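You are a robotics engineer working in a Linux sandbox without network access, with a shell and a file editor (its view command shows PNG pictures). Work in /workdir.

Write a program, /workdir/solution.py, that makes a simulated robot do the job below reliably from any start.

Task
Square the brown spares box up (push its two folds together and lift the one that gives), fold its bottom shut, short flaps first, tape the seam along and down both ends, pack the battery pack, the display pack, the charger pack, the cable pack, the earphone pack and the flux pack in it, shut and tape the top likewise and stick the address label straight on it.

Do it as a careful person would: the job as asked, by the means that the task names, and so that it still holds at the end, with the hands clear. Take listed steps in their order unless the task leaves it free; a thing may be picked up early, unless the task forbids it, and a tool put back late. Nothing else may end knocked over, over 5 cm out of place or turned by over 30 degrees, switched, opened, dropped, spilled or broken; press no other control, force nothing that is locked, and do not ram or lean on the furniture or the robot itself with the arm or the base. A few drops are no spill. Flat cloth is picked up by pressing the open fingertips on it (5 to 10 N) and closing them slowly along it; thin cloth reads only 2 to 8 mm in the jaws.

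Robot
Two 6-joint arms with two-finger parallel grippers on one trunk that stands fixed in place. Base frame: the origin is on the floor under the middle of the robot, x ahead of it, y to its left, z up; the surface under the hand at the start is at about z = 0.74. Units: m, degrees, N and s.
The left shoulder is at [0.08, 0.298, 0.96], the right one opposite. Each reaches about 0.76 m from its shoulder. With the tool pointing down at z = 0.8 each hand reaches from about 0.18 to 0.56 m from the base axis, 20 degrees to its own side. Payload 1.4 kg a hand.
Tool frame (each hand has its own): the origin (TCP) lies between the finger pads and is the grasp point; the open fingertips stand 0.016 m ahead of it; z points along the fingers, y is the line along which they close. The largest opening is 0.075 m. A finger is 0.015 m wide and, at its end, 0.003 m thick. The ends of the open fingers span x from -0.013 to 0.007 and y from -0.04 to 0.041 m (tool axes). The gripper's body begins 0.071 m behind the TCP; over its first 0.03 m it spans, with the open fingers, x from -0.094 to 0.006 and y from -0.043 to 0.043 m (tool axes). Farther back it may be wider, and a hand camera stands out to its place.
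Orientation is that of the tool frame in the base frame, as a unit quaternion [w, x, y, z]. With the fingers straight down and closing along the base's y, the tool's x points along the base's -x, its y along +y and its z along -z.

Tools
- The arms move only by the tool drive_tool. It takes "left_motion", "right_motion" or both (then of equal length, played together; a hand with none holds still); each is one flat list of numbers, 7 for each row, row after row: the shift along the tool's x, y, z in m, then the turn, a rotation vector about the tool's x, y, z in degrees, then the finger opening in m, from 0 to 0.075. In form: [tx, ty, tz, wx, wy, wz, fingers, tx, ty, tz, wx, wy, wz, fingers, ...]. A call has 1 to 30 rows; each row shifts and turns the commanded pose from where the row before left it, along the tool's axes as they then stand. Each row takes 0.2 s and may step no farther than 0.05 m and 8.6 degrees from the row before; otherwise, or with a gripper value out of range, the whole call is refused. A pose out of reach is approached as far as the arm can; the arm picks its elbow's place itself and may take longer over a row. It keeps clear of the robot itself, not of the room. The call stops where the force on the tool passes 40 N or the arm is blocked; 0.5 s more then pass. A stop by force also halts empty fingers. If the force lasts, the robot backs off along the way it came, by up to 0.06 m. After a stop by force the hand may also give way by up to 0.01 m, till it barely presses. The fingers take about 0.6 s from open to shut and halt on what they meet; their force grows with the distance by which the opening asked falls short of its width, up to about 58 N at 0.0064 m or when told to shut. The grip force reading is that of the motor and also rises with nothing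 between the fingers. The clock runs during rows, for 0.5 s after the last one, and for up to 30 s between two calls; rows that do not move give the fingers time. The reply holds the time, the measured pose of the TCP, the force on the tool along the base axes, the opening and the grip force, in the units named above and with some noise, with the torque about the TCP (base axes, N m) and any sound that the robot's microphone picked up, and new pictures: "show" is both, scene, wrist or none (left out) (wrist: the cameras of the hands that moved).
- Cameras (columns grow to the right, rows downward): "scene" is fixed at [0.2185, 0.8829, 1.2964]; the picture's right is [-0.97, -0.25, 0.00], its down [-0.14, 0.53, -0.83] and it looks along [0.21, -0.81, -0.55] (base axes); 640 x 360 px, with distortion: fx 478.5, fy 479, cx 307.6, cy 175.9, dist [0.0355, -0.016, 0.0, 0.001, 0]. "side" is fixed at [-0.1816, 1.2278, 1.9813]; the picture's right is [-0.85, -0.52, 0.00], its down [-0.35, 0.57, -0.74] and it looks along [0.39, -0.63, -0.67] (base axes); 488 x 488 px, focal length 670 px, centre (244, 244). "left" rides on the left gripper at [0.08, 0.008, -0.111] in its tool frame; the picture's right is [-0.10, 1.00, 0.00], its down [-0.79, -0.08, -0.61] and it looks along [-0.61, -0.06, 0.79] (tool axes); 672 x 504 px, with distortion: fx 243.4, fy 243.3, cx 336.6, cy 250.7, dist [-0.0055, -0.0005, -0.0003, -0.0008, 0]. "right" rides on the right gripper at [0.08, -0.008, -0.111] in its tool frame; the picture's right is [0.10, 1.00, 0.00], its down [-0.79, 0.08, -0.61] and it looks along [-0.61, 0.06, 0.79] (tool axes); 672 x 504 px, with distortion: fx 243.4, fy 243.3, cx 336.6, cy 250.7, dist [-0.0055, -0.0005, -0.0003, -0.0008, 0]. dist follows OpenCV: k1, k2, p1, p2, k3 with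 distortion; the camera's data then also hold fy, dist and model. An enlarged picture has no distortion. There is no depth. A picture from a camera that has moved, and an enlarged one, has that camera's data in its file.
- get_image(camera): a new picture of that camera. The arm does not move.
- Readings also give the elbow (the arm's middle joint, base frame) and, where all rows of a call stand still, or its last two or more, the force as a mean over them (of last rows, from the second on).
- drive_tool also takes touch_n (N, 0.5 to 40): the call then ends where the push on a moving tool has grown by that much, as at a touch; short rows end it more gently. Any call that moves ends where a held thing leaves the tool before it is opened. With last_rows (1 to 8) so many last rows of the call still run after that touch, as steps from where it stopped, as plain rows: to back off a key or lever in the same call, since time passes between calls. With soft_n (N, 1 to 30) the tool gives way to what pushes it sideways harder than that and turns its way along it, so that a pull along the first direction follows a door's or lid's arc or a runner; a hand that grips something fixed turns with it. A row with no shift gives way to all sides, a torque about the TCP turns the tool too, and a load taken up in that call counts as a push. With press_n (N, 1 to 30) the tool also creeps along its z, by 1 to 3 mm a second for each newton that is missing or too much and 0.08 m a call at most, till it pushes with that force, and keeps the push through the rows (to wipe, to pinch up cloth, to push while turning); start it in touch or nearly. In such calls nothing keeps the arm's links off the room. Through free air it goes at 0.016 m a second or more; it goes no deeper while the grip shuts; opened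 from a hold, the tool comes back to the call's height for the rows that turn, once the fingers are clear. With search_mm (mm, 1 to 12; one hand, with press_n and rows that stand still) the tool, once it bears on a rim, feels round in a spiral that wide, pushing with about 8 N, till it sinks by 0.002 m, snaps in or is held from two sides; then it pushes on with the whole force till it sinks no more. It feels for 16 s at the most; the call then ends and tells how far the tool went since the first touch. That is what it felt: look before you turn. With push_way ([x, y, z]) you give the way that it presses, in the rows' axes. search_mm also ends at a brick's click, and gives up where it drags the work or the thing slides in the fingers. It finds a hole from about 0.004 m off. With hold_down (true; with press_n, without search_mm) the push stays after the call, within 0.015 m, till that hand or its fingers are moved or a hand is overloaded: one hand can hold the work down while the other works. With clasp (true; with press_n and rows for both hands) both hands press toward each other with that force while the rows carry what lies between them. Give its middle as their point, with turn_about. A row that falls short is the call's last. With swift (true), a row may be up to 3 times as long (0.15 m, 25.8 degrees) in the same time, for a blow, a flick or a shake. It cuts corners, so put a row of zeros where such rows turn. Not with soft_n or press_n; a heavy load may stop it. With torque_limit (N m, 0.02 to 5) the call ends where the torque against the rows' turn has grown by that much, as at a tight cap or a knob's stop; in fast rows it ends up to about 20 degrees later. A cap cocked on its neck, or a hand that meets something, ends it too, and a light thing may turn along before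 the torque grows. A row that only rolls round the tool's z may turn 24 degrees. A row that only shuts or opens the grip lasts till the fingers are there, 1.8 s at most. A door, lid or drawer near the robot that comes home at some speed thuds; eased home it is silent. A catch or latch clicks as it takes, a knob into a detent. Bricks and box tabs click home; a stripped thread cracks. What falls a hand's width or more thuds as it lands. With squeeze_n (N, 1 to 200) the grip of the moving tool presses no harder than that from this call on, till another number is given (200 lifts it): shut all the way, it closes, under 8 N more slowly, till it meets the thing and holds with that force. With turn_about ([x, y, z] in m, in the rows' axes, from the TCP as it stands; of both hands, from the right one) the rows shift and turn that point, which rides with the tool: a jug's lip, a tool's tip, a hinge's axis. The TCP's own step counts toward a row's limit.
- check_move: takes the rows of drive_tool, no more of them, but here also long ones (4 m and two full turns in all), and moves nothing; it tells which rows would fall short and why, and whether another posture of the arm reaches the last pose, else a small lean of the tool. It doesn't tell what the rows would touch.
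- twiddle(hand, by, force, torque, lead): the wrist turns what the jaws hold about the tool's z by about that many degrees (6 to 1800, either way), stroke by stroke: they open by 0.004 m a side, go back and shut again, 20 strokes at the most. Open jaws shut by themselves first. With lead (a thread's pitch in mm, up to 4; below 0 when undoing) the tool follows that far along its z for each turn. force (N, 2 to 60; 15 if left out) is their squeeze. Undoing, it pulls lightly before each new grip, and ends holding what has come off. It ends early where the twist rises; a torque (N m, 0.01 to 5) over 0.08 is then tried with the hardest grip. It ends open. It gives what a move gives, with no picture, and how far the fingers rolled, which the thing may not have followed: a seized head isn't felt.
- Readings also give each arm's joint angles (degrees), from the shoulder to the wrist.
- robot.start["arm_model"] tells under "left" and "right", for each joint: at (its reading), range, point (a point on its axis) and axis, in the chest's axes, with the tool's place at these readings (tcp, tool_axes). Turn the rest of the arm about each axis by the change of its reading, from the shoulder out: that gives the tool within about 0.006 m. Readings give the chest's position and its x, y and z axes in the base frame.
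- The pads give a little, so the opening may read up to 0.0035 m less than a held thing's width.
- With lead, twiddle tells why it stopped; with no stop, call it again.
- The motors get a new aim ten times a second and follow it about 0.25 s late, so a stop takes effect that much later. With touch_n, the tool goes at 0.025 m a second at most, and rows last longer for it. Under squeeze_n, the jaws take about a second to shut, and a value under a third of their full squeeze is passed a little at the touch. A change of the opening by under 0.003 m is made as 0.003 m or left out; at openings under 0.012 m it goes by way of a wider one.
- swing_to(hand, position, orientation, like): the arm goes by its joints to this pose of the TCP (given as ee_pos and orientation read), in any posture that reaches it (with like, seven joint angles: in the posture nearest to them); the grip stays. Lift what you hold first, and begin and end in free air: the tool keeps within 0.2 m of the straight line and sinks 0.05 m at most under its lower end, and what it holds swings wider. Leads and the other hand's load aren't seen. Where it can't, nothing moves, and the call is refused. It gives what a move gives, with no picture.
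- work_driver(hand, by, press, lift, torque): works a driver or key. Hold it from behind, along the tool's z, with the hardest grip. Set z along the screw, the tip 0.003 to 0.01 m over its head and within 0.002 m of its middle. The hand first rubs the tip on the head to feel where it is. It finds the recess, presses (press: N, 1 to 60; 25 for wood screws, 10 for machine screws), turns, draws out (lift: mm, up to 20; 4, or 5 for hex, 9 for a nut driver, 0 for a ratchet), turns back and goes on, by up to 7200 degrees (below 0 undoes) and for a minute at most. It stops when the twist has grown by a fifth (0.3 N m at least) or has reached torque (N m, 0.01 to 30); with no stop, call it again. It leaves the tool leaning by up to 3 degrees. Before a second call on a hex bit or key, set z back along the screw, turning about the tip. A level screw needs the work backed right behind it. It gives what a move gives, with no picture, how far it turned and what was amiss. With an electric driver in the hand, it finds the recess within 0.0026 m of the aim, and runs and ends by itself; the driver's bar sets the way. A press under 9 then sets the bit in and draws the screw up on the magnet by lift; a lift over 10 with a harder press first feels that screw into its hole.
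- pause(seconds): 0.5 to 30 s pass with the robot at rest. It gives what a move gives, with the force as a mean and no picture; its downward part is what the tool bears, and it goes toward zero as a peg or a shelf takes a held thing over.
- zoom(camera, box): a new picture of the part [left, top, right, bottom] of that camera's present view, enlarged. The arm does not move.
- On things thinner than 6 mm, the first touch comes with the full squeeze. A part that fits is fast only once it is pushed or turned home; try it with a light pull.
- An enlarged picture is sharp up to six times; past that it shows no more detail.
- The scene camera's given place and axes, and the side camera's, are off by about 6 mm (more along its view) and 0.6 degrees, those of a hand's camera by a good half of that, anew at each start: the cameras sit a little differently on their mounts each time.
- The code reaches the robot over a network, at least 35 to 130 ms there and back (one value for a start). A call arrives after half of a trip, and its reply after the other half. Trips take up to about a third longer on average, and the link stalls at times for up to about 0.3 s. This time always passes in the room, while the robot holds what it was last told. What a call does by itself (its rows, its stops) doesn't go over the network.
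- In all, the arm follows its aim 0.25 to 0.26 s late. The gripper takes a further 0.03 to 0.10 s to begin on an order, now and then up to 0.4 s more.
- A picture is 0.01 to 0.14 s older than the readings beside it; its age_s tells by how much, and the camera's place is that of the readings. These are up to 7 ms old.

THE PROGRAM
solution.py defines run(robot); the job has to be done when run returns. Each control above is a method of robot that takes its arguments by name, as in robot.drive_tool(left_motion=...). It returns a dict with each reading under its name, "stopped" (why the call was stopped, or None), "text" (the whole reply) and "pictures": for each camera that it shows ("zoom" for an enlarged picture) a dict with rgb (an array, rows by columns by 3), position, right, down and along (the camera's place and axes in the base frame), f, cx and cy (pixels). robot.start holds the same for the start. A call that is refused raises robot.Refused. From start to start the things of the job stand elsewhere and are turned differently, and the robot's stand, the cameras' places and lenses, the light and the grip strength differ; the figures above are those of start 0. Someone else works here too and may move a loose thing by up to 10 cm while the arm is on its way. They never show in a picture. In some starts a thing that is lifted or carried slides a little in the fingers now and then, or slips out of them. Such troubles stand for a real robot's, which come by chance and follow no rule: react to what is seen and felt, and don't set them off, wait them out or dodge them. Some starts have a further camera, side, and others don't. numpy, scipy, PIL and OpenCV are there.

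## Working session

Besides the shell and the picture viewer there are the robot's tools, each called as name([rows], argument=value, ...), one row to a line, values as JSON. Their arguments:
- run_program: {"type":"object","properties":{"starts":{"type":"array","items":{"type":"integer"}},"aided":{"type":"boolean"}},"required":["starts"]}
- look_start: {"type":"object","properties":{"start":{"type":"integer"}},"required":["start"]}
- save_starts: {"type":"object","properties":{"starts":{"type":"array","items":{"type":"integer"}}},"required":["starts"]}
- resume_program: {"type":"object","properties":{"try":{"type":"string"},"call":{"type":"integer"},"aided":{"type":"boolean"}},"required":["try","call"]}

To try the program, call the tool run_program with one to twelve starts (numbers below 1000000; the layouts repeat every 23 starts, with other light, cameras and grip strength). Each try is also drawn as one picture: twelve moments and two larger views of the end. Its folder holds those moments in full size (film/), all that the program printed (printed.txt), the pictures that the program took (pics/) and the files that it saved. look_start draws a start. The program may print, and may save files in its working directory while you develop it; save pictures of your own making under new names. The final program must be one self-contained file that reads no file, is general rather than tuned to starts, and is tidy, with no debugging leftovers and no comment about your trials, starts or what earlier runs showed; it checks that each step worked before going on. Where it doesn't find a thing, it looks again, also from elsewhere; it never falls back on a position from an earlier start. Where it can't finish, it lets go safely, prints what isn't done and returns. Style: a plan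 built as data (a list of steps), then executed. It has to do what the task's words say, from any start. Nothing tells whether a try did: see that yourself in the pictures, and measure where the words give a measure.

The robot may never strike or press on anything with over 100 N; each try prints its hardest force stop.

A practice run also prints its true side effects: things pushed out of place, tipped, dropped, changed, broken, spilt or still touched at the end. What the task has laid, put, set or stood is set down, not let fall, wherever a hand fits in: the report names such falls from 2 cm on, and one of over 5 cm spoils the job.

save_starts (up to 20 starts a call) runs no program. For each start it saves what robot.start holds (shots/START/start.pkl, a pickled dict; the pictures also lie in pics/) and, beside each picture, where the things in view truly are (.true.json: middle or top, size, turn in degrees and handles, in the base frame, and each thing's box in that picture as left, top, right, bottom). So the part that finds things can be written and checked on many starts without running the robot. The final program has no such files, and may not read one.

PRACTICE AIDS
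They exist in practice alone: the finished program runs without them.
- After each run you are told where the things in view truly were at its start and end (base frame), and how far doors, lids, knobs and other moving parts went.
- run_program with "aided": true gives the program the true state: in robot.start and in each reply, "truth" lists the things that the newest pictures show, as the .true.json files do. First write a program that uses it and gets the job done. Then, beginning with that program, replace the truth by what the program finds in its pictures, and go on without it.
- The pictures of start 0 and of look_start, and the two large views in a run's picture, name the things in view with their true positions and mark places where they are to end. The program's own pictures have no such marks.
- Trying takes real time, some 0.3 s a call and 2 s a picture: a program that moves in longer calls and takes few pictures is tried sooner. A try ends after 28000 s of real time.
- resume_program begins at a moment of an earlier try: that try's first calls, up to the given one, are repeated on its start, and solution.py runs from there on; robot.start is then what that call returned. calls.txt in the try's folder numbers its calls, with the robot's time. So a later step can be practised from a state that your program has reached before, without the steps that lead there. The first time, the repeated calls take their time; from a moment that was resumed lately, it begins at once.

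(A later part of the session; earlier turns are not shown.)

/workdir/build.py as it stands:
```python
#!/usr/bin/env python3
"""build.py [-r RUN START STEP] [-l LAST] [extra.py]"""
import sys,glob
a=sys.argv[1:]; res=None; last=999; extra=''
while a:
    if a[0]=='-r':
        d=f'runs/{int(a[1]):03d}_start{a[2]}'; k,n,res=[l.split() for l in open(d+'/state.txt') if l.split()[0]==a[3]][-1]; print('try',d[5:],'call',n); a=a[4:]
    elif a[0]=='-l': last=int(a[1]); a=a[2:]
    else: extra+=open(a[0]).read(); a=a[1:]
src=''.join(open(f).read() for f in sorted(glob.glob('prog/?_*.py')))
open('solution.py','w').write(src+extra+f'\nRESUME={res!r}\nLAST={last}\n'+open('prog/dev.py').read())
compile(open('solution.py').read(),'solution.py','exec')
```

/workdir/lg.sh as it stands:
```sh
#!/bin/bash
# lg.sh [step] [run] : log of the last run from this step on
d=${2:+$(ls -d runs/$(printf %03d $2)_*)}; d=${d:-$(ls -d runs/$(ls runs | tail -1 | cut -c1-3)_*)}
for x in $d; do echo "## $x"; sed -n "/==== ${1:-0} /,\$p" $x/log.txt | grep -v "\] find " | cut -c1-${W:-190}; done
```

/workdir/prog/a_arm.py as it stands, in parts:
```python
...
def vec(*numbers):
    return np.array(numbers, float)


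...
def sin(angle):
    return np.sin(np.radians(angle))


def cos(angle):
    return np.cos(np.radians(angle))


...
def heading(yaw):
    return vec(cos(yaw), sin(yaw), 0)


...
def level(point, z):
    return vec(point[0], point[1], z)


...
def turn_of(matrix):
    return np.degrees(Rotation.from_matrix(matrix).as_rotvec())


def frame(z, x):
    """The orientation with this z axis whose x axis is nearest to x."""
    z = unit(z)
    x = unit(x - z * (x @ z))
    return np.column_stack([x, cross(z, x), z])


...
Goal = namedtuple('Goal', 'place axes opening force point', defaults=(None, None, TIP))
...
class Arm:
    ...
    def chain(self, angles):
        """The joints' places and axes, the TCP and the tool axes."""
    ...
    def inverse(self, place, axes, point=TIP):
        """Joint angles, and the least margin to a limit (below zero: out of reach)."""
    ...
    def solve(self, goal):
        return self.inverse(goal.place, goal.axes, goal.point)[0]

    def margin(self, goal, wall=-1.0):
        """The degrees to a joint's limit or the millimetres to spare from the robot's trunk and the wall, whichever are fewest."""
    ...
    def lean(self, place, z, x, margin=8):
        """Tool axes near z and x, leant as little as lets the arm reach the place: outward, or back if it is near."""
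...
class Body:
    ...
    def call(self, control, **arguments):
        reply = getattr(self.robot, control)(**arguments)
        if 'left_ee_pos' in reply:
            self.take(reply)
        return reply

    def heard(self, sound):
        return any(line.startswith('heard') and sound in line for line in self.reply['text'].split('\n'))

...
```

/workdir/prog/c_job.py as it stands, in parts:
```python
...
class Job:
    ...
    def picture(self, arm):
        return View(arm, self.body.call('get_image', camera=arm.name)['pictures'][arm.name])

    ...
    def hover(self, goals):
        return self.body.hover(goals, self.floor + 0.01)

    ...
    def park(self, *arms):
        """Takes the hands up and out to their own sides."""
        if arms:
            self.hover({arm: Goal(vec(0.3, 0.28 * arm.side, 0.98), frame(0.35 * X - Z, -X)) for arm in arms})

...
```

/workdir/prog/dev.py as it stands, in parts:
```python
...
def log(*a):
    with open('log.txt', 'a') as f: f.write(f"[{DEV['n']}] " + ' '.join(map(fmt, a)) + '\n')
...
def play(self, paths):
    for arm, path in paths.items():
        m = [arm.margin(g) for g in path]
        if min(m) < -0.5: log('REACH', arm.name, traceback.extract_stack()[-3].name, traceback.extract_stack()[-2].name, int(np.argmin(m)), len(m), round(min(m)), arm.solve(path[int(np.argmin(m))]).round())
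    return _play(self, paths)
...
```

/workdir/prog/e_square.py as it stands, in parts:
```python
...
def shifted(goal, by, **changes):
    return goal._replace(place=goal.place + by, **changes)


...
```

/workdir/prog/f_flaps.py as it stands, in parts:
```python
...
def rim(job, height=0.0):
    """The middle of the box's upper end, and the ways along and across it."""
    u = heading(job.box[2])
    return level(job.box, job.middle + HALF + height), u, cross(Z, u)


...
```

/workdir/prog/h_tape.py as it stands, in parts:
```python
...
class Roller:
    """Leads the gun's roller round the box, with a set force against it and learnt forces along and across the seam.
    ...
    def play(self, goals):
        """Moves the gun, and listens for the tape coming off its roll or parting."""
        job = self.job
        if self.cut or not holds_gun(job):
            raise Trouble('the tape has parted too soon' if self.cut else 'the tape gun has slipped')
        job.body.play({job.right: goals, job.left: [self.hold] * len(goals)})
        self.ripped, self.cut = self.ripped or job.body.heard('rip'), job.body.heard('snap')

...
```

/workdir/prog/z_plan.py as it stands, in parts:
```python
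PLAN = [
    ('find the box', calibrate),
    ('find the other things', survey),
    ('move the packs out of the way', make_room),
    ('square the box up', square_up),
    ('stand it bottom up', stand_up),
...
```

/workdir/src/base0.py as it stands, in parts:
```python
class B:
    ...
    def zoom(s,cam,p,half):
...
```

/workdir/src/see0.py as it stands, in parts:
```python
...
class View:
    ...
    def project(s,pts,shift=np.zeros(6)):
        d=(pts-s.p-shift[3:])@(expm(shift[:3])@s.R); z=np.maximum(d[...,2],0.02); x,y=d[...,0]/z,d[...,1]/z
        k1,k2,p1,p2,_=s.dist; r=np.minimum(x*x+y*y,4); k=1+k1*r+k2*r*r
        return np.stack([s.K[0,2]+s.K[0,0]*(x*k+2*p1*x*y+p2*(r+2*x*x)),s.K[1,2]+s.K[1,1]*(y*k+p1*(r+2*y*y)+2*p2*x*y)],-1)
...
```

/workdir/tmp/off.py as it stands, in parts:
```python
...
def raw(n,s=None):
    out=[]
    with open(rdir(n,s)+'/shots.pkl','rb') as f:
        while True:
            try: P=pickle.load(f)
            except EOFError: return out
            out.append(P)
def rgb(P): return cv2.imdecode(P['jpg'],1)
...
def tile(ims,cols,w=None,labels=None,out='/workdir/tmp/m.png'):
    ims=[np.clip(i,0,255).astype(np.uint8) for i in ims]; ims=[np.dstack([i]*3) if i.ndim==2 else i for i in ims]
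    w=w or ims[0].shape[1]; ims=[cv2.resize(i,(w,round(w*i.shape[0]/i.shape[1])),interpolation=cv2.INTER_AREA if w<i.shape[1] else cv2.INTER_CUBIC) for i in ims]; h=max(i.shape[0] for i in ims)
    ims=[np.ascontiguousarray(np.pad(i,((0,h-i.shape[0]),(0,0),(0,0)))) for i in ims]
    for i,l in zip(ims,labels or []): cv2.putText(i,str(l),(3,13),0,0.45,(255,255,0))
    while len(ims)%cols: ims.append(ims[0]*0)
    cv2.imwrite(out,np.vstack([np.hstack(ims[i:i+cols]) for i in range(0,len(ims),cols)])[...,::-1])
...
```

View /workdir/tmp/m.png

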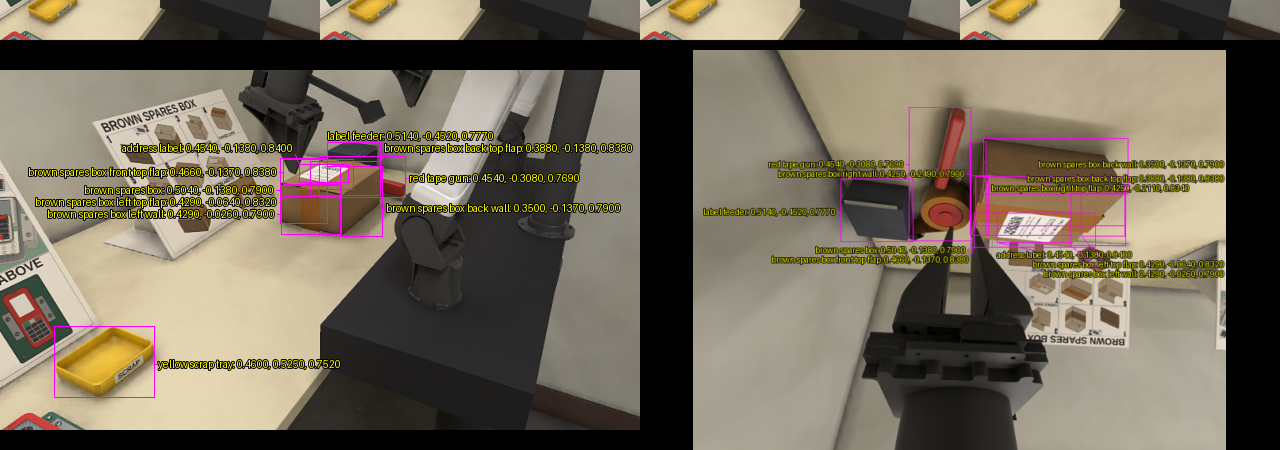

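```bash
cd /workdir && cat prog/f_flaps.py && cat > exp/x40.py <<'E'

def _play(self, goals):
    job = self.job
    job.body.play({job.right: goals, job.left: [self.hold] * len(goals)})
    self.ripped, self.cut = self.ripped or job.body.heard('rip'), job.body.heard('snap')
    if self.side == 180 and self.lean > 50: zoom(self.middle - 0.115 * self.u - 0.04 * Z, 0.075)
Roller.play = _play
def ends(job):
    m, u, v = rim(job)
    for arm, s in ((job.right, 1), (job.left, -1)):
        p = level(m + s * 0.115 * u, 0.79)
        q = level(m + s * 0.16 * u, 0.87)
        job.hover({arm: Goal(q, arm.lean(q, -Z - 0.3 * s * u, s * u - 0.3 * X), 0.075)})
        view = job.picture(arm)
        c = view.project(p); job.body.call('zoom', camera=arm.name, box=[int(x) for x in np.clip([c[0] - 110, c[1] - 82, c[0] + 110, c[1] + 82], 0, [672, 504, 672, 504])])
    zoom(level(m - 0.115 * u, 0.79), 0.1)
PLAN[24] = ('ends', ends)
E
./build.py -r 85 20 22 -l 25 exp/x40.py
```

```text
# ---------------------------------------------------------------- folding the flaps

def rim(job, height=0.0):
    """The middle of the box's upper end, and the ways along and across it."""
    u = heading(job.box[2])
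    return level(job.box, job.middle + HALF + height), u, cross(Z, u)


def site(job, x, y, yaw):
    """The pose nearest to this one at which the box stands well on the table and clear of what is behind."""
    behind = GRID[job.fixed & (job.depth > 0.2) & (np.abs(GRID[..., 1] - y) < 0.12), 0].min(initial=1)
    half = (LENGTH * abs(cos(yaw)) + WIDTH * abs(sin(yaw))) / 2
    return vec(min(max(x, job.edge + max(half - 0.01, 0.115)), behind - half - 0.015), y, yaw)


def shove(job, x, y, yaw):
    """Slides the standing box between two fingertips till it is at about this pose."""
    target = site(job, x, y, yaw)
    for _ in range(4):
        pose = job.box[:3]
        change = target - pose
        if norm(change[:2]) < 0.018 and abs(change[2]) < 5:
            return
        height = job.middle + 0.008
        take_between(job, level(pose, height), pose[2], 5)
        stages = [clasp(job, level(pose + k * change, height), pose[2] + k * change[2], 0, 5)
                  for k in np.linspace(0, 1, int(norm(change[:2]) / 0.01 + abs(change[2]) / 4) + 3)]
        job.body.play({arm: [stage[arm] for stage in stages + stages[-1:]] for arm in job.arms})
        rep('shoved'); peek()
        let_go(job, level(target, height), target[2])
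        job.box[:3] = target
        locate_box(job)
    raise Trouble('the box does not go to its place')


def bend_short_flaps(job):
    """Bends both short flaps well past level, since they spring back, and draws the fingers out. Tells how far they went."""
    body = job.body
    middle, u, v = rim(job, -CARD)

    def fingers(angle, radius, force=0.0, gap=0.0):
        goals, tilt = {}, np.interp(angle, (90, 150), (18, 12))
        for arm in job.arms:
            out = -arm.side * u
            place = middle + (LENGTH / 2 + gap - radius * sin(angle)) * out + radius * cos(angle) * Z - 0.009 * v
            goals[arm] = Goal(place, arm.lean(place, 0.25 * v - cos(tilt) * Z - sin(tilt) * out, sin(10) * out - cos(10) * v, 4), 0,
                              -force * (cos(angle) * out + sin(angle) * Z))
        return goals

    def sweep(stages):
        stages = [fingers(*stage) for stage in stages]
        body.play({arm: [stage[arm] for stage in stages] for arm in job.arms})

    def bent():
        return min(atan(LENGTH / 2 + (arm.at() - middle) @ u * arm.side, arm.at()[2] - middle[2]) for arm in job.arms)

    job.hover(fingers(0, 0.1, gap=0.03))
    body.move(fingers(0, 0.055, gap=0.02), 0.02)
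    peek('before')
    for angles in np.split(np.linspace(7.5, 142.5, 18), 3):
        sweep((angle, np.interp(angle, (0, 60, 150), (0.055, 0.052, 0.044)), np.interp(angle, (0, 30), (2, 7))) for angle in angles)
        rep(bent()); peek()
    for force in (8.5, 10, 12):
        if bent() < 144:
            sweep([(142.5, 0.045, force)] * 2)
            log('more', bent())
    body.pause(10 if bent() > 125 else 1)
    rep(bent()); peek()
    reached = bent()
    sweep([(145, 0.048, 3), (137, 0.053, 1), (130, 0.058)])
    sweep([(120, 0.064), (110, 0.068), (100, 0.068), (85, 0.068), (60, 0.06), (30, 0.06)])
    body.move(fingers(0, 0.1, gap=0.03))
    return reached


def fold_short_flaps(job):
    for _ in range(3):
        reached = bend_short_flaps(job)
        job.flaps[[1, 3]] = 90
        locate_box(job)
        if reached > 132:
            return
    raise Trouble('a short flap does not stay down')


def fold_long_flap(job, out, pusher, push, slope, backer, back):
    """Bends one long flap down to level while the other hand backs the opposite wall."""
    body, radius = job.body, 0.055
    middle, u, _ = rim(job, 0.001)
    back = back._replace(place=middle - (WIDTH / 2 + 0.002) * out - 0.012 * Z)
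    angles = np.arange(-30, 120)
    gaps = 0.002 + (FLAP - radius) * np.tan(np.radians(np.maximum(slope - angles, 0)))
    angle, more, drift, aside, brace = -6, 1.5, 0, np.zeros(2), np.zeros(3)
    for _ in range(40):
        aim = min(angle + 12, 93)
        along, normal = cos(aim) * Z - sin(aim) * out, cos(aim) * out + sin(aim) * Z
        force = aside @ (along, u) - (more + np.interp(aim, (0, 10, 50), (0, 2, 6))) * normal
        place = middle + (WIDTH / 2 + drift) * out + radius * along + np.interp(aim, angles, gaps) * normal
        body.play({pusher: [push._replace(place=place, force=force)], backer: [back._replace(force=brace - 0.85 * (force @ out) * out)]})
        miss = back.place - backer.at(back.point)
        drift, brace = np.clip(-miss @ out, -0.02, 0.02), np.clip(brace + 0.4 * backer.force_for(miss, back.point), -3, 3)
        reach = pusher.at(push.point) - middle - (WIDTH / 2 + drift) * out
        last, angle = angle, np.interp(atan(-reach @ out, reach[2]), angles - atan(gaps, radius), angles)
        short = np.hypot(radius, np.interp(angle, angles, gaps)) - np.hypot(reach @ out, reach[2])
        needed = pusher.force_for(short * (cos(angle) * Z - sin(angle) * out) - (reach @ u) * u, push.point)
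        aside = np.clip(aside + 0.6 * needed @ np.column_stack([along, u]), (-4, -3), (4, 3))
        more = np.clip(more + 0.12 * (8 - (angle - last)), -3, 8)
        log('flap', round(angle), round(short * 1000), round(drift * 1000), more, aside.round(1), brace.round(1))
        if angle > 80 and angle - last < 1.5:
            break
    body.pause(3)
    peek()
    push = push._replace(place=pusher.at(push.point))
    body.move({pusher: push, backer: shifted(back, -0.02 * out)}, rows=2)
    body.move({pusher: raised(push, 0.075)}, 0.015)
    if angle < 80:
        raise Trouble('a long flap does not go down')


def fold_long_flaps(job):
    body, left, right = job.body, job.left, job.right
    middle, u, v = rim(job, 0.001)
    slant, pair = frame(sin(35) * u - cos(35) * Z, -u), vec(-0.01, 0, 0.016)
    near = Goal(middle - 0.095 * v + 0.055 * Z, frame(0.36 * v - Z, -v), 0.06, None, pair)
    far = Goal(middle + 0.095 * v + 0.055 * Z, slant, 0, None, TIP + 0.003 * np.sign(-slant[:, 1] @ v) * Y)
    behind = far._replace(place=middle + 0.09 * v - 0.012 * Z, axes=rotation(-30 * u) @ slant)
    before = near._replace(place=middle - 0.087 * v - 0.012 * Z, axes=frame(0.9 * v - Z, -v))
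    job.hover({left: shifted(behind, 0.02 * v), right: shifted(near, -0.01 * v)})
    body.move({left: behind, right: near}, 0.02)
    fold_long_flap(job, -v, right, near, 18, left, behind)
    body.move({left: far, right: shifted(before, 0.072 * Z - 0.018 * v)})
    body.move({right: before}, 0.02)
    fold_long_flap(job, v, left, far, 10, right, before)
    job.rise(left, right)
    job.flaps[[0, 2]] = 50
    locate_box(job)
try 085_start20 call 926
```

resume_program(try="085_start20", call=926, aided=true)

```text
start 20: the program ran to its end; ended at 1475 s after 166 calls; force stops 0; side effects: none; picture: runs/086_start20/film.png
truly, at the start (base frame, m): battery pack middle [0.302, 0.26, 0.751], turned -49.0 degrees; brown spares box inside top [0.263, 0.035, 0.818], turned -11.0 degrees; display pack middle [0.232, 0.398, 0.752], turned 173.0 degrees; charger pack middle [0.42, 0.289, 0.758], turned -93.0 degrees; cable pack middle [0.604, 0.397, 0.754], turned -44.0 degrees; earphone pack middle [0.308, 0.47, 0.755], turned -89.0 degrees; flux pack middle [0.375, 0.364, 0.756], turned 156.0 degrees; address label middle [0.313, -0.404, 0.815], turned -88.0 degrees; brown spares box left bottom flap middle [0.221, 0.002, 0.748], turned to 0.0 degrees (shut 90.0, open 0.0); brown spares box front bottom flap middle [0.255, -0.009, 0.742], turned to 0.0 degrees (shut 90.0, open 0.0); brown spares box left wall middle [0.237, 0.083, 0.748], turned to 2.0 degrees (shut 90.0, open 0.0); brown spares box back bottom flap middle [0.402, -0.037, 0.751], turned to 0.0 degrees (shut 90.0, open 0.0); brown spares box back wall middle [0.418, 0.048, 0.751], turned to 178.0 degrees (shut 90.0, open 0.0); brown spares box left top flap middle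 [0.252, 0.164, 0.748], turned to 0.0 degrees (shut 90.0, open 0.0); brown spares box front top flap middle [0.287, 0.161, 0.742], turned to 0.0 degrees (shut 90.0, open 0.0); brown spares box back top flap middle [0.435, 0.133, 0.751], turned to 0.0 degrees (shut 90.0, open 0.0)
truly, at the end (base frame, m): brown spares box middle [0.483, 0.034, 0.79], turned -81.0 degrees; address label middle [0.313, -0.404, 0.815], turned -88.0 degrees; brown spares box right top flap middle [0.418, -0.051, 0.833], turned to 91.0 degrees (shut 90.0, open 0.0); brown spares box left top flap middle [0.397, 0.095, 0.832], turned to 93.2 degrees (shut 90.0, open 0.0); brown spares box right wall middle [0.425, -0.089, 0.79], turned to 89.0 degrees (shut 90.0, open 0.0); brown spares box left wall middle [0.391, 0.132, 0.79], turned to 89.0 degrees (shut 90.0, open 0.0); red tape gun middle [0.387, -0.216, 0.769], turned -39.0 degrees; brown spares box left bottom flap middle [0.397, 0.095, 0.746], turned to 90.4 degrees (shut 90.0, open 0.0); brown spares box front top flap middle [0.446, 0.029, 0.838], turned to 90.4 degrees (shut 90.0, open 0.0); brown spares box back top flap middle [0.37, 0.015, 0.838], turned to 90.4 degrees (shut 90.0, open 0.0); brown spares box back wall middle [0.332, 0.009, 0.79], turned to 91.0 degrees (shut 90.0, open 0.0); brown spares box back bottom flap middle [0.37, 0.015, 0.742], turned to 90.0 degrees (shut 90.0, open 0.0); brown spares box front bottom flap middle [0.446, 0.029, 0.742], turned to 90.0 degrees (shut 90.0, open 0.0); label feeder middle [0.339, -0.403, 0.777], turned -88.0 degrees; carton leaflet middle [0.693, 0.081, 0.873], turned -92.0 degrees; yellow scrap tray middle [0.41, 0.575, 0.752], turned -90.0 degrees
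truly, parts that move: brown spares box left bottom flap turns from 90 (shut) to 0 (open) degrees: 0 at the start, 0 to 154.5 on the way, 90.4 at the end; brown spares box front bottom flap turns from 90 (shut) to 0 (open) degrees: 0 at the start, -2.3 to 90.4 on the way, 90 at the end; brown spares box left wall turns from 90 (shut) to 0 (open) degrees: 2 at the start, 2 to 135 on the way, 89 at the end; brown spares box back bottom flap turns from 90 (shut) to 0 (open) degrees: 0 at the start, -18.1 to 90.4 on the way, 90 at the end; brown spares box back wall turns from 90 (shut) to 0 (open) degrees: 178 at the start, 45 to 178 on the way, 91 at the end; brown spares box left top flap turns from 90 (shut) to 0 (open) degrees: 0 at the start, 0 to 154 on the way, 93.2 at the end; brown spares box front top flap turns from 90 (shut) to 0 (open) degrees: 0 at the start, -0.4 to 90.5 on the way, 90.4 at the end; brown spares box back top flap turns from 90 (shut) to 0 (open) degrees: 0 at the start, -0.9 to 90.4 on the way, 90.4 at the end
The box is packed, taped and labelled.
```

```bash
cd /workdir && cat prog/d_packs.py prog/i_pack.py
```

```text
# ---------------------------------------------------------------- moving the packs

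DRAG_REACH, PACK_TILT, PACK_DEPTH = 0.65, 9, 0.009


def pack_solid(name, pose):
    return placed(pack_shape(PACKS[name]._replace(colour=None)), *pose)[0]


def locate_pack(job, name):
    pose, pack = job.packs[name], PACKS[name]
    others = footprint([pack_solid(*other) for other in job.packs.items() if other[0] != name])
    job.packs[name] = job.sight(job.left if pose[1] > -0.03 else job.right, pack_shape(pack), pack.colour, pose,
                                range(0, 180, 15), job.loose & ~others)
    return job.packs[name]


def grasp_offset(name):
    """A pack is held off its middle, toward the wall that it will lie at, so that the hand fits in the box."""
    return min(0.017, PACKS[name].length / 2 - 0.01)


def pack_grasp(name, pose, turn, tilt):
    x = heading(pose[2] + turn)
    return Goal(level(pose, TABLE + PACKS[name].height - PACK_DEPTH) + grasp_offset(name) * x, frame(sin(tilt) * x - cos(tilt) * Z, x))


def raised(goal, height):
    return goal._replace(place=goal.place + height * Z)


def reachable(arm, goal, margin=3):
    """Whether the arm gets to the goal and a little above it."""
    return arm.margin(goal) > margin and arm.margin(raised(goal, 0.03)) > margin


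def find_grasp(arm, name, pose, tilts=(9, 3, 15, -3, -9, 21, -15, 27, -21)):
    """The turn and tilt with which the arm can take a pack by its width, or None."""
    turns = (90, -90) if PACKS[name].length > PACKS[name].width else (90, -90, 0, 180)
    for tilt in tilts:
        good = [turn for turn in turns if reachable(arm, pack_grasp(name, pose, turn, tilt))]
        if good:
            return min(good, key=lambda turn: abs(arm.solve(pack_grasp(name, pose, turn, tilt))[5])), tilt
    return None


def obstacles(job, name):
    """Everything that a pack could run into."""
    solids = [pack_solid(*other) for other in job.packs.items() if other[0] != name]
    return footprint(solids + placed(GUN_OUTLINE, *job.gun) + job.box_outline()) | job.fixed


def holds(arm, name):
    return -0.007 < arm.width - PACKS[name].width < 0.004


def pick_up(job, name, turn, tilt):
    """Takes a pack from the table with the left hand. False if it is not held."""
    body, arm = job.body, job.left
    goal = pack_grasp(name, job.packs[name], turn, tilt)._replace(opening=PACKS[name].width + 0.022)
    if job.hover({arm: goal}) and body.reach(arm, raised(goal, 0.022), 0.03) < 0.01 and body.reach(arm, goal) < 0.006:
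        rep('pick', arm)
        if body.grip(arm, 0, squeeze_n=14) and holds(arm, name):
            body.move({arm: raised(goal, 0.03)._replace(opening=0)}, 0.015)
            if holds(arm, name) and job.rise(arm) and holds(arm, name):
                job.carried = name, job.packs[name], turn, tilt
                return True
    body.grip(arm, goal.opening, squeeze_n=200)
    job.rise(arm)
    return False


def set_down(job, name, pose, turn, tilt):
    body, arm, goal = job.body, job.left, pack_grasp(name, pose, turn, tilt)
    job.hover({arm: goal})
    if holds(arm, name):
        body.move({arm: raised(goal, 0.02)})
        body.move({arm: raised(goal, -0.002)}, 0.008)
    body.grip(arm, PACKS[name].width + 0.018, squeeze_n=200)
    job.rise(arm)
    job.packs[name], job.carried = pose, None


def free_place(job, name, zone, turn, tilt):
    """A pose outside the zone where the held pack can be set down and taken up again, or None."""
    room = distance_to(obstacles(job, name) | ~job.loose)
    barred = (room < 0.052) | (distance_to(zone) < 0.054) | (range_from(job.left.shoulder) > 0.49)
    cost = np.abs(GRID[..., 0] - 0.3) - 0.3 * np.minimum(GRID[..., 1], 0.5) - 6 * np.minimum(room, 0.07) + 9 * barred
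    for _ in range(12):
        cell = np.unravel_index(cost.argmin(), cost.shape)
        if cost[cell] > 5:
            break
        for roll in (60, -60, 90, -90, 30, -30, 0):
            pose = vec(*GRID[cell][:2], yaw_of(job.left.shoulder - GRID[cell]) + roll - turn)
            if all(reachable(job.left, pack_grasp(name, pose, turn, angle), 6) for angle in (tilt, PACK_TILT)):
                return pose
        cost += 9 * (range_from(GRID[cell]) < 0.02)
    return None


def drag_way(job, name, zone):
    """A way for a pack out of the zone, if possible to where the left hand can take it."""
    taken, outline = obstacles(job, name), footprint([pack_solid(name, (*GRID[14, 14, :2], job.packs[name][2]))], 0, (29, 29))
    gap = distance_to(cv2.dilate(taken.astype(np.uint8), outline.astype(np.uint8)) > 0)
    reach = [range_from(arm.shoulder) for arm in job.arms]
    toll = 1 + 12 * ramp(gap, 0.02, 0) + 40 * (gap == 0) + 1000 * ((distance_to(job.fixed) < 0.025) | (np.minimum(*reach) > DRAG_REACH))
    prize = 80 * (reach[0] > 0.455) + 100 * reach[0] + 150 * ramp(gap, 0.03, 0.01) + 1e5 * ((distance_to(zone) < 0.054) | (reach[0] > DRAG_REACH))
    return route(toll, prize + 1000 * (GRID[..., 0] < 0.23), job.packs[name])


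def slide(body, paths, press):
    """Presses fingertips on something and takes it along their paths."""
    body.move({arm: path[0] for arm, path in paths.items()}, 0.006)
    pressed = {}
    for arm, path in paths.items():
        pulls = [0.45 * (b.place - a.place) / max(norm(b.place - a.place), 0.005) for a, b in zip(path, path[1:])]
        pressed[arm] = [goal._replace(force=press * (pull - Z)) for goal, pull in zip(path[:1] + path + path[-1:], [0, 0] + pulls + pulls[-1:])]
    body.play(pressed)
    body.move({arm: path[-1]._replace(place=arm.at()) for arm, path in paths.items()}, rows=2)


def drag(job, name, way):
    """Slides a pack along a way, or as far along it as one arm reaches, with a fingertip on its top."""
    parts = {arm: way[np.cumprod(np.linalg.norm((way - arm.shoulder) * FLAT, axis=1) < DRAG_REACH + 0.035) > 0] for arm in job.arms}
    arm = max(parts, key=lambda arm: len(parts[arm]))
    way = parts[arm]
    if len(way) < 2:
        raise Trouble(f'the {name} pack is out of reach')
    places = way[np.linspace(0, len(way) - 1, len(way) // 3 + 2).astype(int)] + (TABLE + PACKS[name].height) * Z
    paths = [[Goal(p, arm.lean(p + 0.015 * Z, -Z, side * cross(Z, p - arm.shoulder)), 0) for p in places] for side in (-arm.side, arm.side)]
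    path = max(paths, key=lambda path: min(min(arm.margin(goal) for goal in path), 3))
    log('way', way[::max(len(way) // 5, 1), :2], way[-1])
    job.park(*(other for other in job.arms if other is not arm and other.at()[1] * other.side < 0.2))
    if job.hover({arm: path[0]}) and job.body.move({arm: raised(path[0], 0.015)}):
        slide(job.body, {arm: path}, 7)
        rep('dragged', arm)
        job.packs[name] = vec(*arm.at()[:2], job.packs[name][2])
    job.rise(arm)


def clear_zone(job, zone):
    """Moves the packs out of a part of the table."""
    misses = dict.fromkeys(PACKS, 0)
    for _ in range(20):
        inside = [name for name, pose in job.packs.items() if (footprint([pack_solid(name, pose)]) & zone).any()]
        if not inside:
            return
        name = min(inside, key=lambda name: norm(job.packs[name][:2] - job.left.shoulder[:2]))
        if not (footprint([pack_solid(name, locate_pack(job, name))]) & zone).any():
            continue
        grasp = find_grasp(job.left, name, job.packs[name])
        place = grasp and free_place(job, name, zone, *grasp)
        log('clear', name, job.packs[name], grasp, place)
        if place is None or misses[name] % 3 == 2:
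            drag(job, name, drag_way(job, name, zone))
        elif pick_up(job, name, *grasp):
            set_down(job, name, place, *grasp)
        misses[name] += 1
        locate_pack(job, name)
        log('now', job.packs[name], DEV['T'].get(name + ' pack', {}).get('centre'), DEV['T'].get(name + ' pack', {}).get('tilt'))
    raise Trouble('the packs are still in the way')


# ---------------------------------------------------------------- turning the box over and packing it

LYING = TABLE + CARD + WIDTH / 2


def tip_over(job, pivot, heights, middle):
    """Lifts the box between two fingertips through these heights, so that it swings round them, and sets it down."""
    yaw = job.box[2]
    take_between(job, pivot, yaw, 5.5)
    for height in heights:
        job.body.move(clasp(job, level(pivot, height), yaw, 0, 5.5), 0.008, 3)
        peek('tip')
    job.body.move(clasp(job, level(middle, heights[-1]), yaw, 0, 5.5), 0.012)
    job.body.move(clasp(job, middle, yaw, 0, 5.5), 0.008)
    let_go(job, middle, yaw)
    peek()


def turn_over(job):
    """Turns the box by two quarter turns, its taped end first toward the robot and then down."""
    stilts, lying, upright = (STILTS, job.flaps), (None, job.flaps), (UPRIGHT, np.roll(job.flaps, 4))
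    for _ in range(5):
        if job.middle == STILTS:
            shove(job, *CROSSWISE)
            job.floor, v = 1.0, heading(job.box[2] + 90)
            tip_over(job, level(job.box, STILTS - 0.009) + 0.035 * v, (0.89, 0.925), level(job.box, LYING + 0.032))
            job.box[:2], job.middle = job.box[:2] - 0.009 * v[:2], None
            locate_box(job, stilts)
        else:
            job.floor, v = 0.93, heading(job.box[2] + 90)
            pivot = level(job.box, LYING - 0.017) + 0.035 * v
            tip_over(job, pivot, (0.82, 0.835, 0.848, 0.856), level(pivot, UPRIGHT + 0.034))
            job.box, (job.middle, job.flaps) = vec(*(pivot - 0.017 * v)[:2], job.box[2], 180 - job.box[3]), upright
            locate_box(job, lying)
        if job.middle == UPRIGHT:
            return
    raise Trouble('the box does not turn over')


def for_packing(job):
    """A pose of the box with its length toward the left shoulder, at which that hand reaches into both its rows."""
    x, shoulder = site(job, 0.4, 0, -36)[0], job.left.shoulder
    y = shoulder[1] - np.sqrt(max(0.468 ** 2 - (x - shoulder[0]) ** 2, 0.22 ** 2))
    return x, y, min(atan(y - shoulder[1], x - shoulder[0]) + 8, -32)


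def set_for_packing(job):
    shove(job, *for_packing(job))
    job.park(job.right)


def fetch(job, name):
    """Takes a pack in the left hand, so that it will hang level in the box. A far one is first brought nearer."""
    zone = footprint(job.box_outline(), 0.02)
    for attempt in range(9):
        grasp = find_grasp(job.left, name, locate_pack(job, name))
        log('fetch', name, job.packs[name], grasp)
        if grasp is None or attempt % 3 == 2:
            drag(job, name, drag_way(job, name, zone))
        elif pick_up(job, name, *grasp):
            place = None if abs(grasp[1] - PACK_TILT) <= 6 else free_place(job, name, zone, *grasp)
            if place is None:
                return
            set_down(job, name, place, *grasp)
    raise Trouble(f'the {name} pack does not stay in the hand')


def lower_in(job, name, along, row, base):
    """Takes the held pack down between the flaps, moves it against the wall of its row and lets it go.

    False if it slipped out on the way there.
    """
    body, arm, pack = job.body, job.left, PACKS[name]
    out, low = 0.069 - pack.length / 2 + grasp_offset(name), TABLE + CARD + base + pack.height - PACK_DEPTH
    near = np.clip(0.8, low + 0.006, low + 0.028)

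    def goal(across, z):
        middle, u, v = rim(job)
        place = level(middle, z) + along * u + across * row * v
        return Goal(place, arm.lean(place, 0.16 * row * v - Z + 3 * max(along, 0) * u, row * v, 4))

    for _ in range(3):
        job.hover({arm: goal(0.025, 0.96)})
        body.reach(arm, goal(0.025, 0.95))
        if not holds(arm, name):
            return False
        way = [(0.03, 0.915), (out - 0.008, 0.885), (out - 0.008, 0.845), (out - 0.008, near + 0.012)]
        if all(body.reach(arm, goal(*stage), 0.015) < 0.014 for stage in way):
            rep('near', arm)
            body.move({arm: goal(out + 0.003, near)}, rows=3)
            body.move({arm: goal(out + 0.001, low - 0.002)}, 0.008)
            rep('low', arm)
            body.grip(arm, pack.width + 0.007, squeeze_n=200)
            body.move({arm: goal(out - 0.005, 0.88)}, 0.02)
            body.move({arm: goal(0.03, 0.96)})
            return True
        rep('BLOCKED', arm)
        job.rise(arm)
        locate_box(job)
        job.park(job.right)
    raise Trouble(f'the {name} pack does not go into the box')


def put_in(job, name, along, row, base):
    """Packs one pack: along the box from its middle, in the far (1) or near (-1) row, on something this high."""
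    job.floor = CLEAR
    for _ in range(3):
        fetch(job, name)
        packed, job.carried = lower_in(job, name, along, row, base), None
        if packed:
            del job.packs[name]
            locate_box(job)
            job.park(job.right)
            packrep(job)
            return
    raise Trouble(f'the {name} pack is not in the box')
```

```bash
cd /workdir && grep -A1 snap runs/086_start20/log.txt | cut -c1-110; grep -c REACH runs/086_start20/log.txt; python3 - <<'E'
exec(open('/workdir/tmp/off.py').read())
R=raw(86,20)
S=[P for P in R if P['zoom']]
print([(P['n'],P['cam']) for P in S])
S=S[-3:]+[P for P in S[:-3]][-11:-1:2]+[S[-4]]
tile([rgb(P) for P in S],3,460,[P['n'] for P in S])
E
```

```text
[966] TEXT (heard: snap, rip)
[966] side 0 lean 0 at [123 -42] miss [0 0] N 5.5 [2.9 -1.4] rip
--
[1035] TEXT (heard: snap, rip)
[1036] side 180 lean 58 at [-125 -51] miss [0 1] N 5 [-0.1 -0] rip
--
[1046] TEXT (heard: snap)
[1046] side 180 lean 38 at [-122 -58] miss [5 -4] N 5 [-0.8 -0.8] 
25
[(1018, 'scene'), (1020, 'scene'), (1022, 'scene'), (1024, 'scene'), (1026, 'scene'), (1028, 'scene'), (1030, 'scene'), (1032, 'scene'), (1034, 'scene'), (1036, 'scene'), (1038, 'scene'), (1040, 'scene'), (1050, 'scene'), (1088, 'right'), (1091, 'left'), (1092, 'scene')]
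```

View /workdir/tmp/m.png

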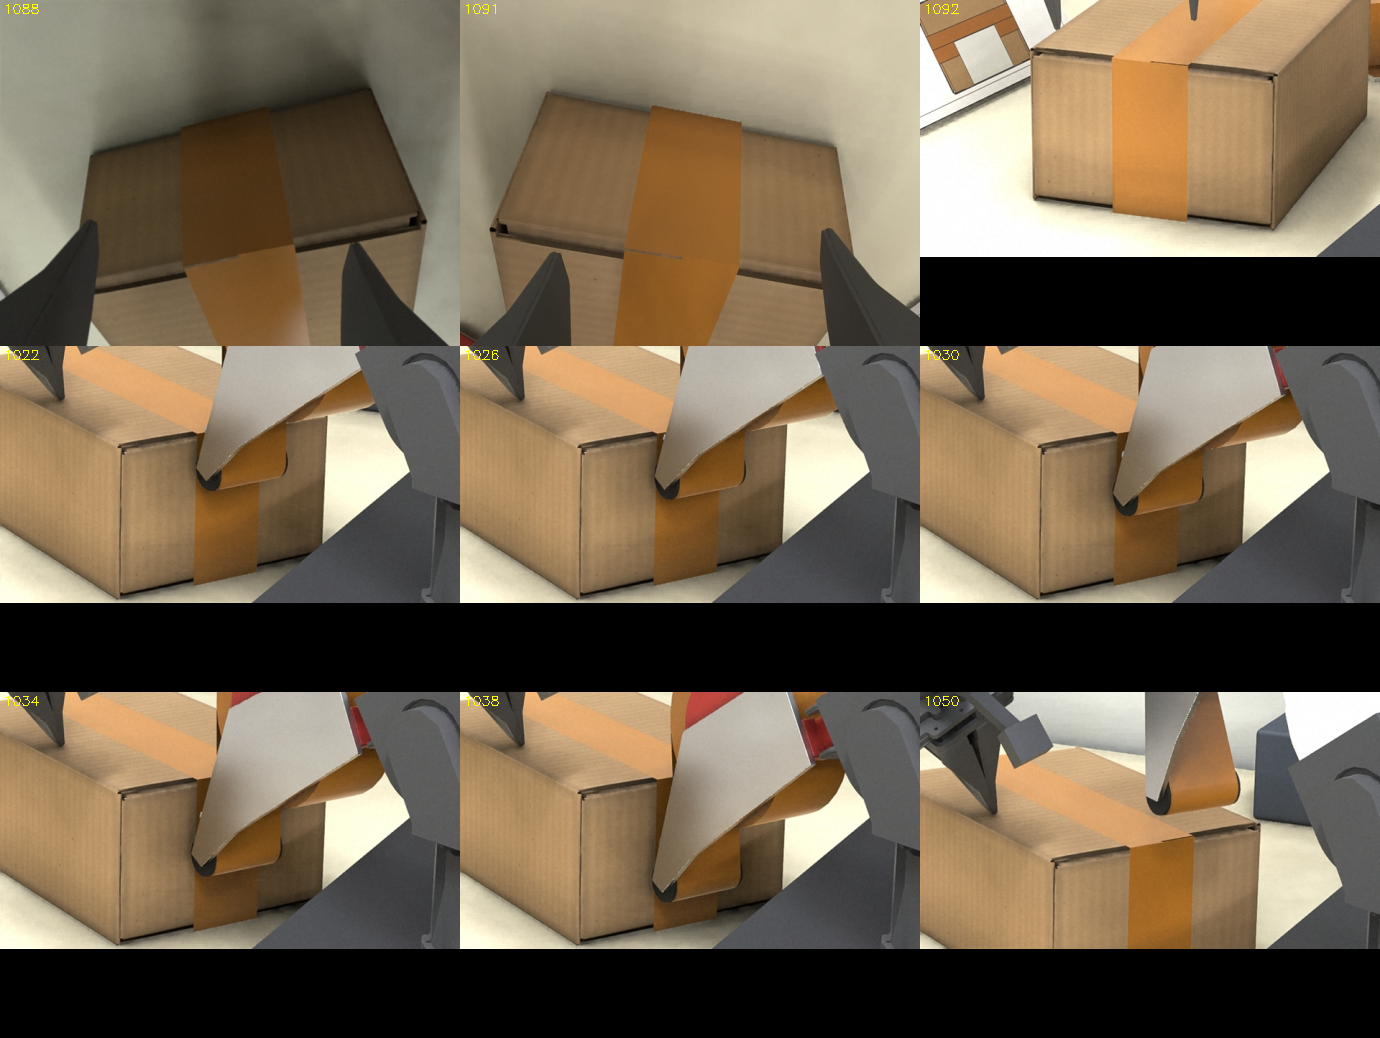

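```bash
cd /workdir
grep REACH runs/086_start20/log.txt | cut -c1-100 | awk 'NR%4==1'; for s in 7 10; do W=170 ./lg.sh 12 85 | sed -n "/start$s\$/,/^##/p" | grep -v "^##" | head -14; done; for s in 11 17; do echo "# $s"; grep -B3 -A1 BLOCKED runs/085_start$s/log.txt | cut -c1-170 | head -8; done
```

```text
[1007] REACH right step _play 0 1 -5 [77 0 145 -50 114 -45]
[1013] REACH right step _play 0 1 -75 [91 16 140 -62 129 -58]
[1018] REACH right step _play 0 1 -94 [94 24 137 -67 133 -57]
[1028] REACH right step _play 0 1 -93 [94 28 138 -71 133 -57]
[1036] REACH right step _play 0 1 -83 [93 29 140 -74 131 -53]
[1044] REACH right step _play 0 1 -41 [84 16 145 -65 121 -39]
[1054] REACH right hover rise 2 7 -27 [81 -7 137 -37 109 -36]
[573] ==== 12 pack the battery pack  clock 801.9
[577] fetch battery [0.2369 0.2815 -3.306] (90 9)
[585] fetch battery [0.2378 0.2804 -3.23] (90 9)
[593] fetch battery [0.2377 0.2802 -3.263] (90 9)
[593] way [[0.236 0.28] [0.24 0.28] [0.244 0.28] [0.248 0.28]] [0.248 0.28 0]
[599] dragged l tip [0.268 0.278 0.801] e [1 -6 20] F (-1.5 -1.5 -1.2) g 0
[604] fetch battery [0.2372 0.2835 -3] (90 9)
[613] fetch battery [0.2376 0.2816 -3.042] (90 9)
[621] fetch battery [0.2376 0.2802 -3.145] (90 9)
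[621] way [[0.236 0.28] [0.24 0.28] [0.244 0.28] [0.248 0.28]] [0.248 0.28 0]
[627] dragged l tip [0.28 0.278 0.809] e [11 -5 26] F (0.5 -0.8 -2) g 0
[632] fetch battery [0.2372 0.2835 -3.01] (90 9)
[641] fetch battery [0.2377 0.2815 -3.051] (90 9)
[649] fetch battery [0.2378 0.2801 -3.155] (90 9)
[539] ==== 12 pack the battery pack  clock 747.9
[543] fetch battery [0.2226 0.2832 7.365] (90 21)
[551] fetch battery [0.2234 0.2825 7.588] (90 15)
[559] fetch battery [0.2234 0.2827 7.551] (90 15)
[559] way [[0.224 0.284] [0.228 0.284] [0.232 0.284]] [0.232 0.284 0]
[565] dragged l tip [0.257 0.285 0.811] e [5 -3 25] F (1 -0.3 -1.8) g 0
[570] fetch battery [0.2242 0.285 7.817] (90 15)
[580] fetch battery [0.2234 0.2826 7.527] (90 15)
[588] fetch battery [0.2234 0.2827 7.559] (90 15)
[588] way [[0.224 0.284] [0.228 0.284] [0.232 0.284]] [0.232 0.284 0]
[594] dragged l tip [0.259 0.286 0.82] e [8 -2 30] F (-0.2 -0.6 -0.9) g 0
[599] fetch battery [0.2241 0.2852 7.814] (90 15)
[609] fetch battery [0.2233 0.2827 7.546] (90 15)
[617] fetch battery [0.2234 0.2826 7.55] (90 15)
# 11
[568] find blue [0.392 0.292 150] 0.8725 [0.39 0.2901 149.4] 0.8504 108
[568] fetch battery [0.39 0.2901 149.4] (90 9)
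[574] pick l tip [0.38 0.275 0.754] e [-4 -1 -0] F (-5.1 -0.6 1.6) g 0.0717
[586] BLOCKED l tip [0.517 0.046 0.872] e [-8 -3 -13] F (6.5 -6 -0.1) g 0.0495
[593] standing [0.4491 0.04699 -32.75 92.53] (0.895) 426 T: c=[0.4508 0.04164 0.79] front=[0.49, 0.108, 0.79] yaw=-33.0 tilt=90 th=[87.5] KB=90
[602] BLOCKED l tip [0.518 0.048 0.871] e [-7 -1 -14] F (6 -4.8 1.1) g 0.0495
[609] standing [0.4493 0.04707 -32.78 92.57] (0.9011) 428 T: c=[0.4508 0.04164 0.79] front=[0.49, 0.108, 0.79] yaw=-33.0 tilt=90 th=[87.5] KB=90
[617] BLOCKED l tip [0.516 0.049 0.869] e [-9 0 -16] F (6.3 -6.2 0.4) g 0.0495
# 17
[756] find green [0.296 0.48 0] 0.8195 [0.297 0.4801 7.838] 0.9818 108
[756] fetch earphone [0.297 0.4801 7.838] (-90 9)
[761] pick l tip [0.299 0.462 0.761] e [-2 -1 -2] F (-0.8 0 -1.9) g 0.0699
[772] BLOCKED l tip [0.411 -0.099 0.872] e [-3 6 -13] F (8 -5.3 -0.2) g 0.0469
[779] standing [0.3966 -0.02896 -37.6 91.97] (0.659) 286 T: c=[0.3912 -0.03069 0.79] front=[0.436, 0.032, 0.79] yaw=-38.0 tilt=90 th=[87.5] 
[788] BLOCKED l tip [0.411 -0.1 0.871] e [-5 7 -14] F (7.2 -6 1.1) g 0.0469
[795] standing [0.3967 -0.0257 -38.11 92.67] (0.6894) 333 T: c=[0.3912 -0.03069 0.79] front=[0.436, 0.032, 0.79] yaw=-38.0 tilt=90 th=[87.5] 
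[803] BLOCKED l tip [0.412 -0.098 0.873] e [-3 6 -12] F (6.5 -5.5 0.3) g 0.0469
```

```bash
cd /workdir && sed -i 's/m = \[arm.margin(g) for g in path\]/m = [arm.inverse(g.place, g.axes, g.point)[1] for g in path]/' prog/dev.py && sed -n '575,587p' runs/085_start11/calls.txt | cut -c1-150; grep swing_to runs/085_start11/calls.txt | head -3 | cut -c1-100; head -4 runs/085_start11/calls.txt | cut -c1-100; cat > exp/x41.py <<'E'

def probe(job):
    body, arm = job.body, job.left
    job.park(job.right)
    job.hover({arm: Goal(vec(0.33, 0.28, 0.9), frame(-Z, -X), 0.07)})
    def check(goals):
        rows, (p, a) = [], arm.chain(arm.sent)[2:]
        for g in goals:
            q, b = arm.chain(arm.solve(g) - arm.errors[:6])[2:]
            rows += [*(a.T @ (q - p)), *turn_of(a.T @ b), 0.07]; p, a = q, b
        r = body.robot.check_move(left_motion=[float(x) for x in rows]); return r
    first = 3
    for yaw in (90, 135, 180, -90):
        for tilt in (-20, 0, 20):
            out = []
            for x in np.arange(0.29, 0.17, -0.01):
                g = Goal(vec(x, 0.28, 0.755), frame(-Z * cos(tilt) + sin(tilt) * X, heading(yaw)))
                r = check([shifted(g, vec(0.34 - x, 0, 0.05)), g])
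                out.append((round(x, 2), round(arm.margin(g)), round(arm.inverse(g.place, g.axes)[1]), r['text'][:160]))
                if 'short' in r['text'] and 'no row' not in r['text'].lower(): break
            if first: log({k: v for k, v in r.items()}); log(out[0]); first = 0
            log(yaw, tilt, out[-1])
PLAN[:] = [('probe', probe)]
E
./build.py exp/x41.py
```

```text
575 747.0 s drive_tool
576 748.1 s drive_tool
577 750.1 s drive_tool
578 756.7 s drive_tool
579 758.8 s drive_tool
580 759.8 s drive_tool
581 760.7 s drive_tool
582 761.6 s drive_tool
583 762.8 s drive_tool
584 763.8 s drive_tool
585 764.8 s drive_tool
586 765.9 s drive_tool
587 767.9 s drive_tool
1 1.8 s swing_to
2 2.6 s swing_to
1 1.8 s swing_to
2 2.6 s swing_to
3 8.6 s drive_tool
4 8.6 s get_image
```

run_program(starts=[7], aided=true)

```text
start 7: the program ran to its end; ended at 13 s after 103 calls; force stops 0; side effects: none; picture: runs/087_start7/film.png
truly, at the start (base frame, m): brown spares box middle [0.36, 0.105, 0.742], turned -90.0 degrees; battery pack middle [0.23, 0.282, 0.751], turned -3.0 degrees; brown spares box inside top [0.318, 0.105, 0.818], turned -90.0 degrees; display pack middle [0.28, 0.461, 0.752], turned 34.0 degrees; charger pack middle [0.562, 0.052, 0.758], turned -112.0 degrees; cable pack middle [0.519, 0.193, 0.754], turned 179.0 degrees; earphone pack middle [0.546, -0.048, 0.755], turned 59.0 degrees; flux pack middle [0.316, 0.253, 0.756], turned 139.0 degrees; address label middle [0.495, -0.397, 0.815], turned -90.0 degrees; brown spares box back bottom flap middle [0.274, -0.045, 0.751], turned to 0.0 degrees (shut 90.0, open 0.0); brown spares box left bottom flap middle [0.278, 0.14, 0.748], turned to 0.0 degrees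 (shut 90.0, open 0.0); brown spares box left wall middle [0.36, 0.14, 0.748], turned to 2.0 degrees (shut 90.0, open 0.0); brown spares box back wall middle [0.36, -0.045, 0.751], turned to 178.0 degrees (shut 90.0, open 0.0); brown spares box front bottom flap middle [0.274, 0.105, 0.742], turned to 0.0 degrees (shut 90.0, open 0.0); brown spares box left top flap middle [0.442, 0.14, 0.748], turned to 0.0 degrees (shut 90.0, open 0.0); brown spares box back top flap middle [0.446, -0.045, 0.751], turned to 0.0 degrees (shut 90.0, open 0.0)
truly, at the end (base frame, m): brown spares box middle [0.36, 0.105, 0.742], turned -90.0 degrees; battery pack middle [0.23, 0.282, 0.751], turned -3.0 degrees; brown spares box inside top [0.318, 0.105, 0.818], turned -90.0 degrees; display pack middle [0.28, 0.461, 0.752], turned 34.0 degrees; charger pack middle [0.562, 0.052, 0.758], turned -112.0 degrees; cable pack middle [0.519, 0.193, 0.754], turned 179.0 degrees; earphone pack middle [0.546, -0.048, 0.755], turned 59.0 degrees; flux pack middle [0.316, 0.253, 0.756], turned 139.0 degrees; address label middle [0.495, -0.397, 0.815], turned -90.0 degrees; brown spares box left wall middle [0.36, 0.14, 0.748], turned to 2.0 degrees (shut 90.0, open 0.0); brown spares box left bottom flap middle [0.278, 0.14, 0.748], turned to 0.0 degrees (shut 90.0, open 0.0); brown spares box left top flap middle [0.442, 0.14, 0.748], turned to 0.0 degrees (shut 90.0, open 0.0); brown spares box front bottom flap middle [0.274, 0.105, 0.742], turned to 0.0 degrees (shut 90.0, open 0.0); red tape gun middle [0.384, -0.249, 0.769], turned 2.0 degrees; brown spares box front top flap middle [0.446, 0.105, 0.742], turned to 0.0 degrees (shut 90.0, open 0.0); brown spares box right bottom flap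 middle [0.278, -0.08, 0.744], turned to -0.0 degrees (shut 90.0, open 0.0)
truly, parts that move: brown spares box back bottom flap turns from 90 (shut) to 0 (open) degrees: 0 at the start, 0 to 0 on the way, 0 at the end; brown spares box left bottom flap turns from 90 (shut) to 0 (open) degrees: 0 at the start, 0 to 0 on the way, 0 at the end; brown spares box left wall turns from 90 (shut) to 0 (open) degrees: 2 at the start, 2 to 2 on the way, 2 at the end; brown spares box back wall turns from 90 (shut) to 0 (open) degrees: 178 at the start, 178 to 178 on the way, 178 at the end; brown spares box front bottom flap turns from 90 (shut) to 0 (open) degrees: 0 at the start, 0 to 0 on the way, 0 at the end; brown spares box left top flap turns from 90 (shut) to 0 (open) degrees: 0 at the start, 0 to 0 on the way, 0 at the end; brown spares box back top flap turns from 90 (shut) to 0 (open) degrees: 0 at the start, 0 to 0 on the way, 0 at the end; brown spares box front top flap turns from 90 (shut) to 0 (open) degrees: 0 at the start, 0 to 0 on the way, 0 at the end
The box is packed, taped and labelled.
```

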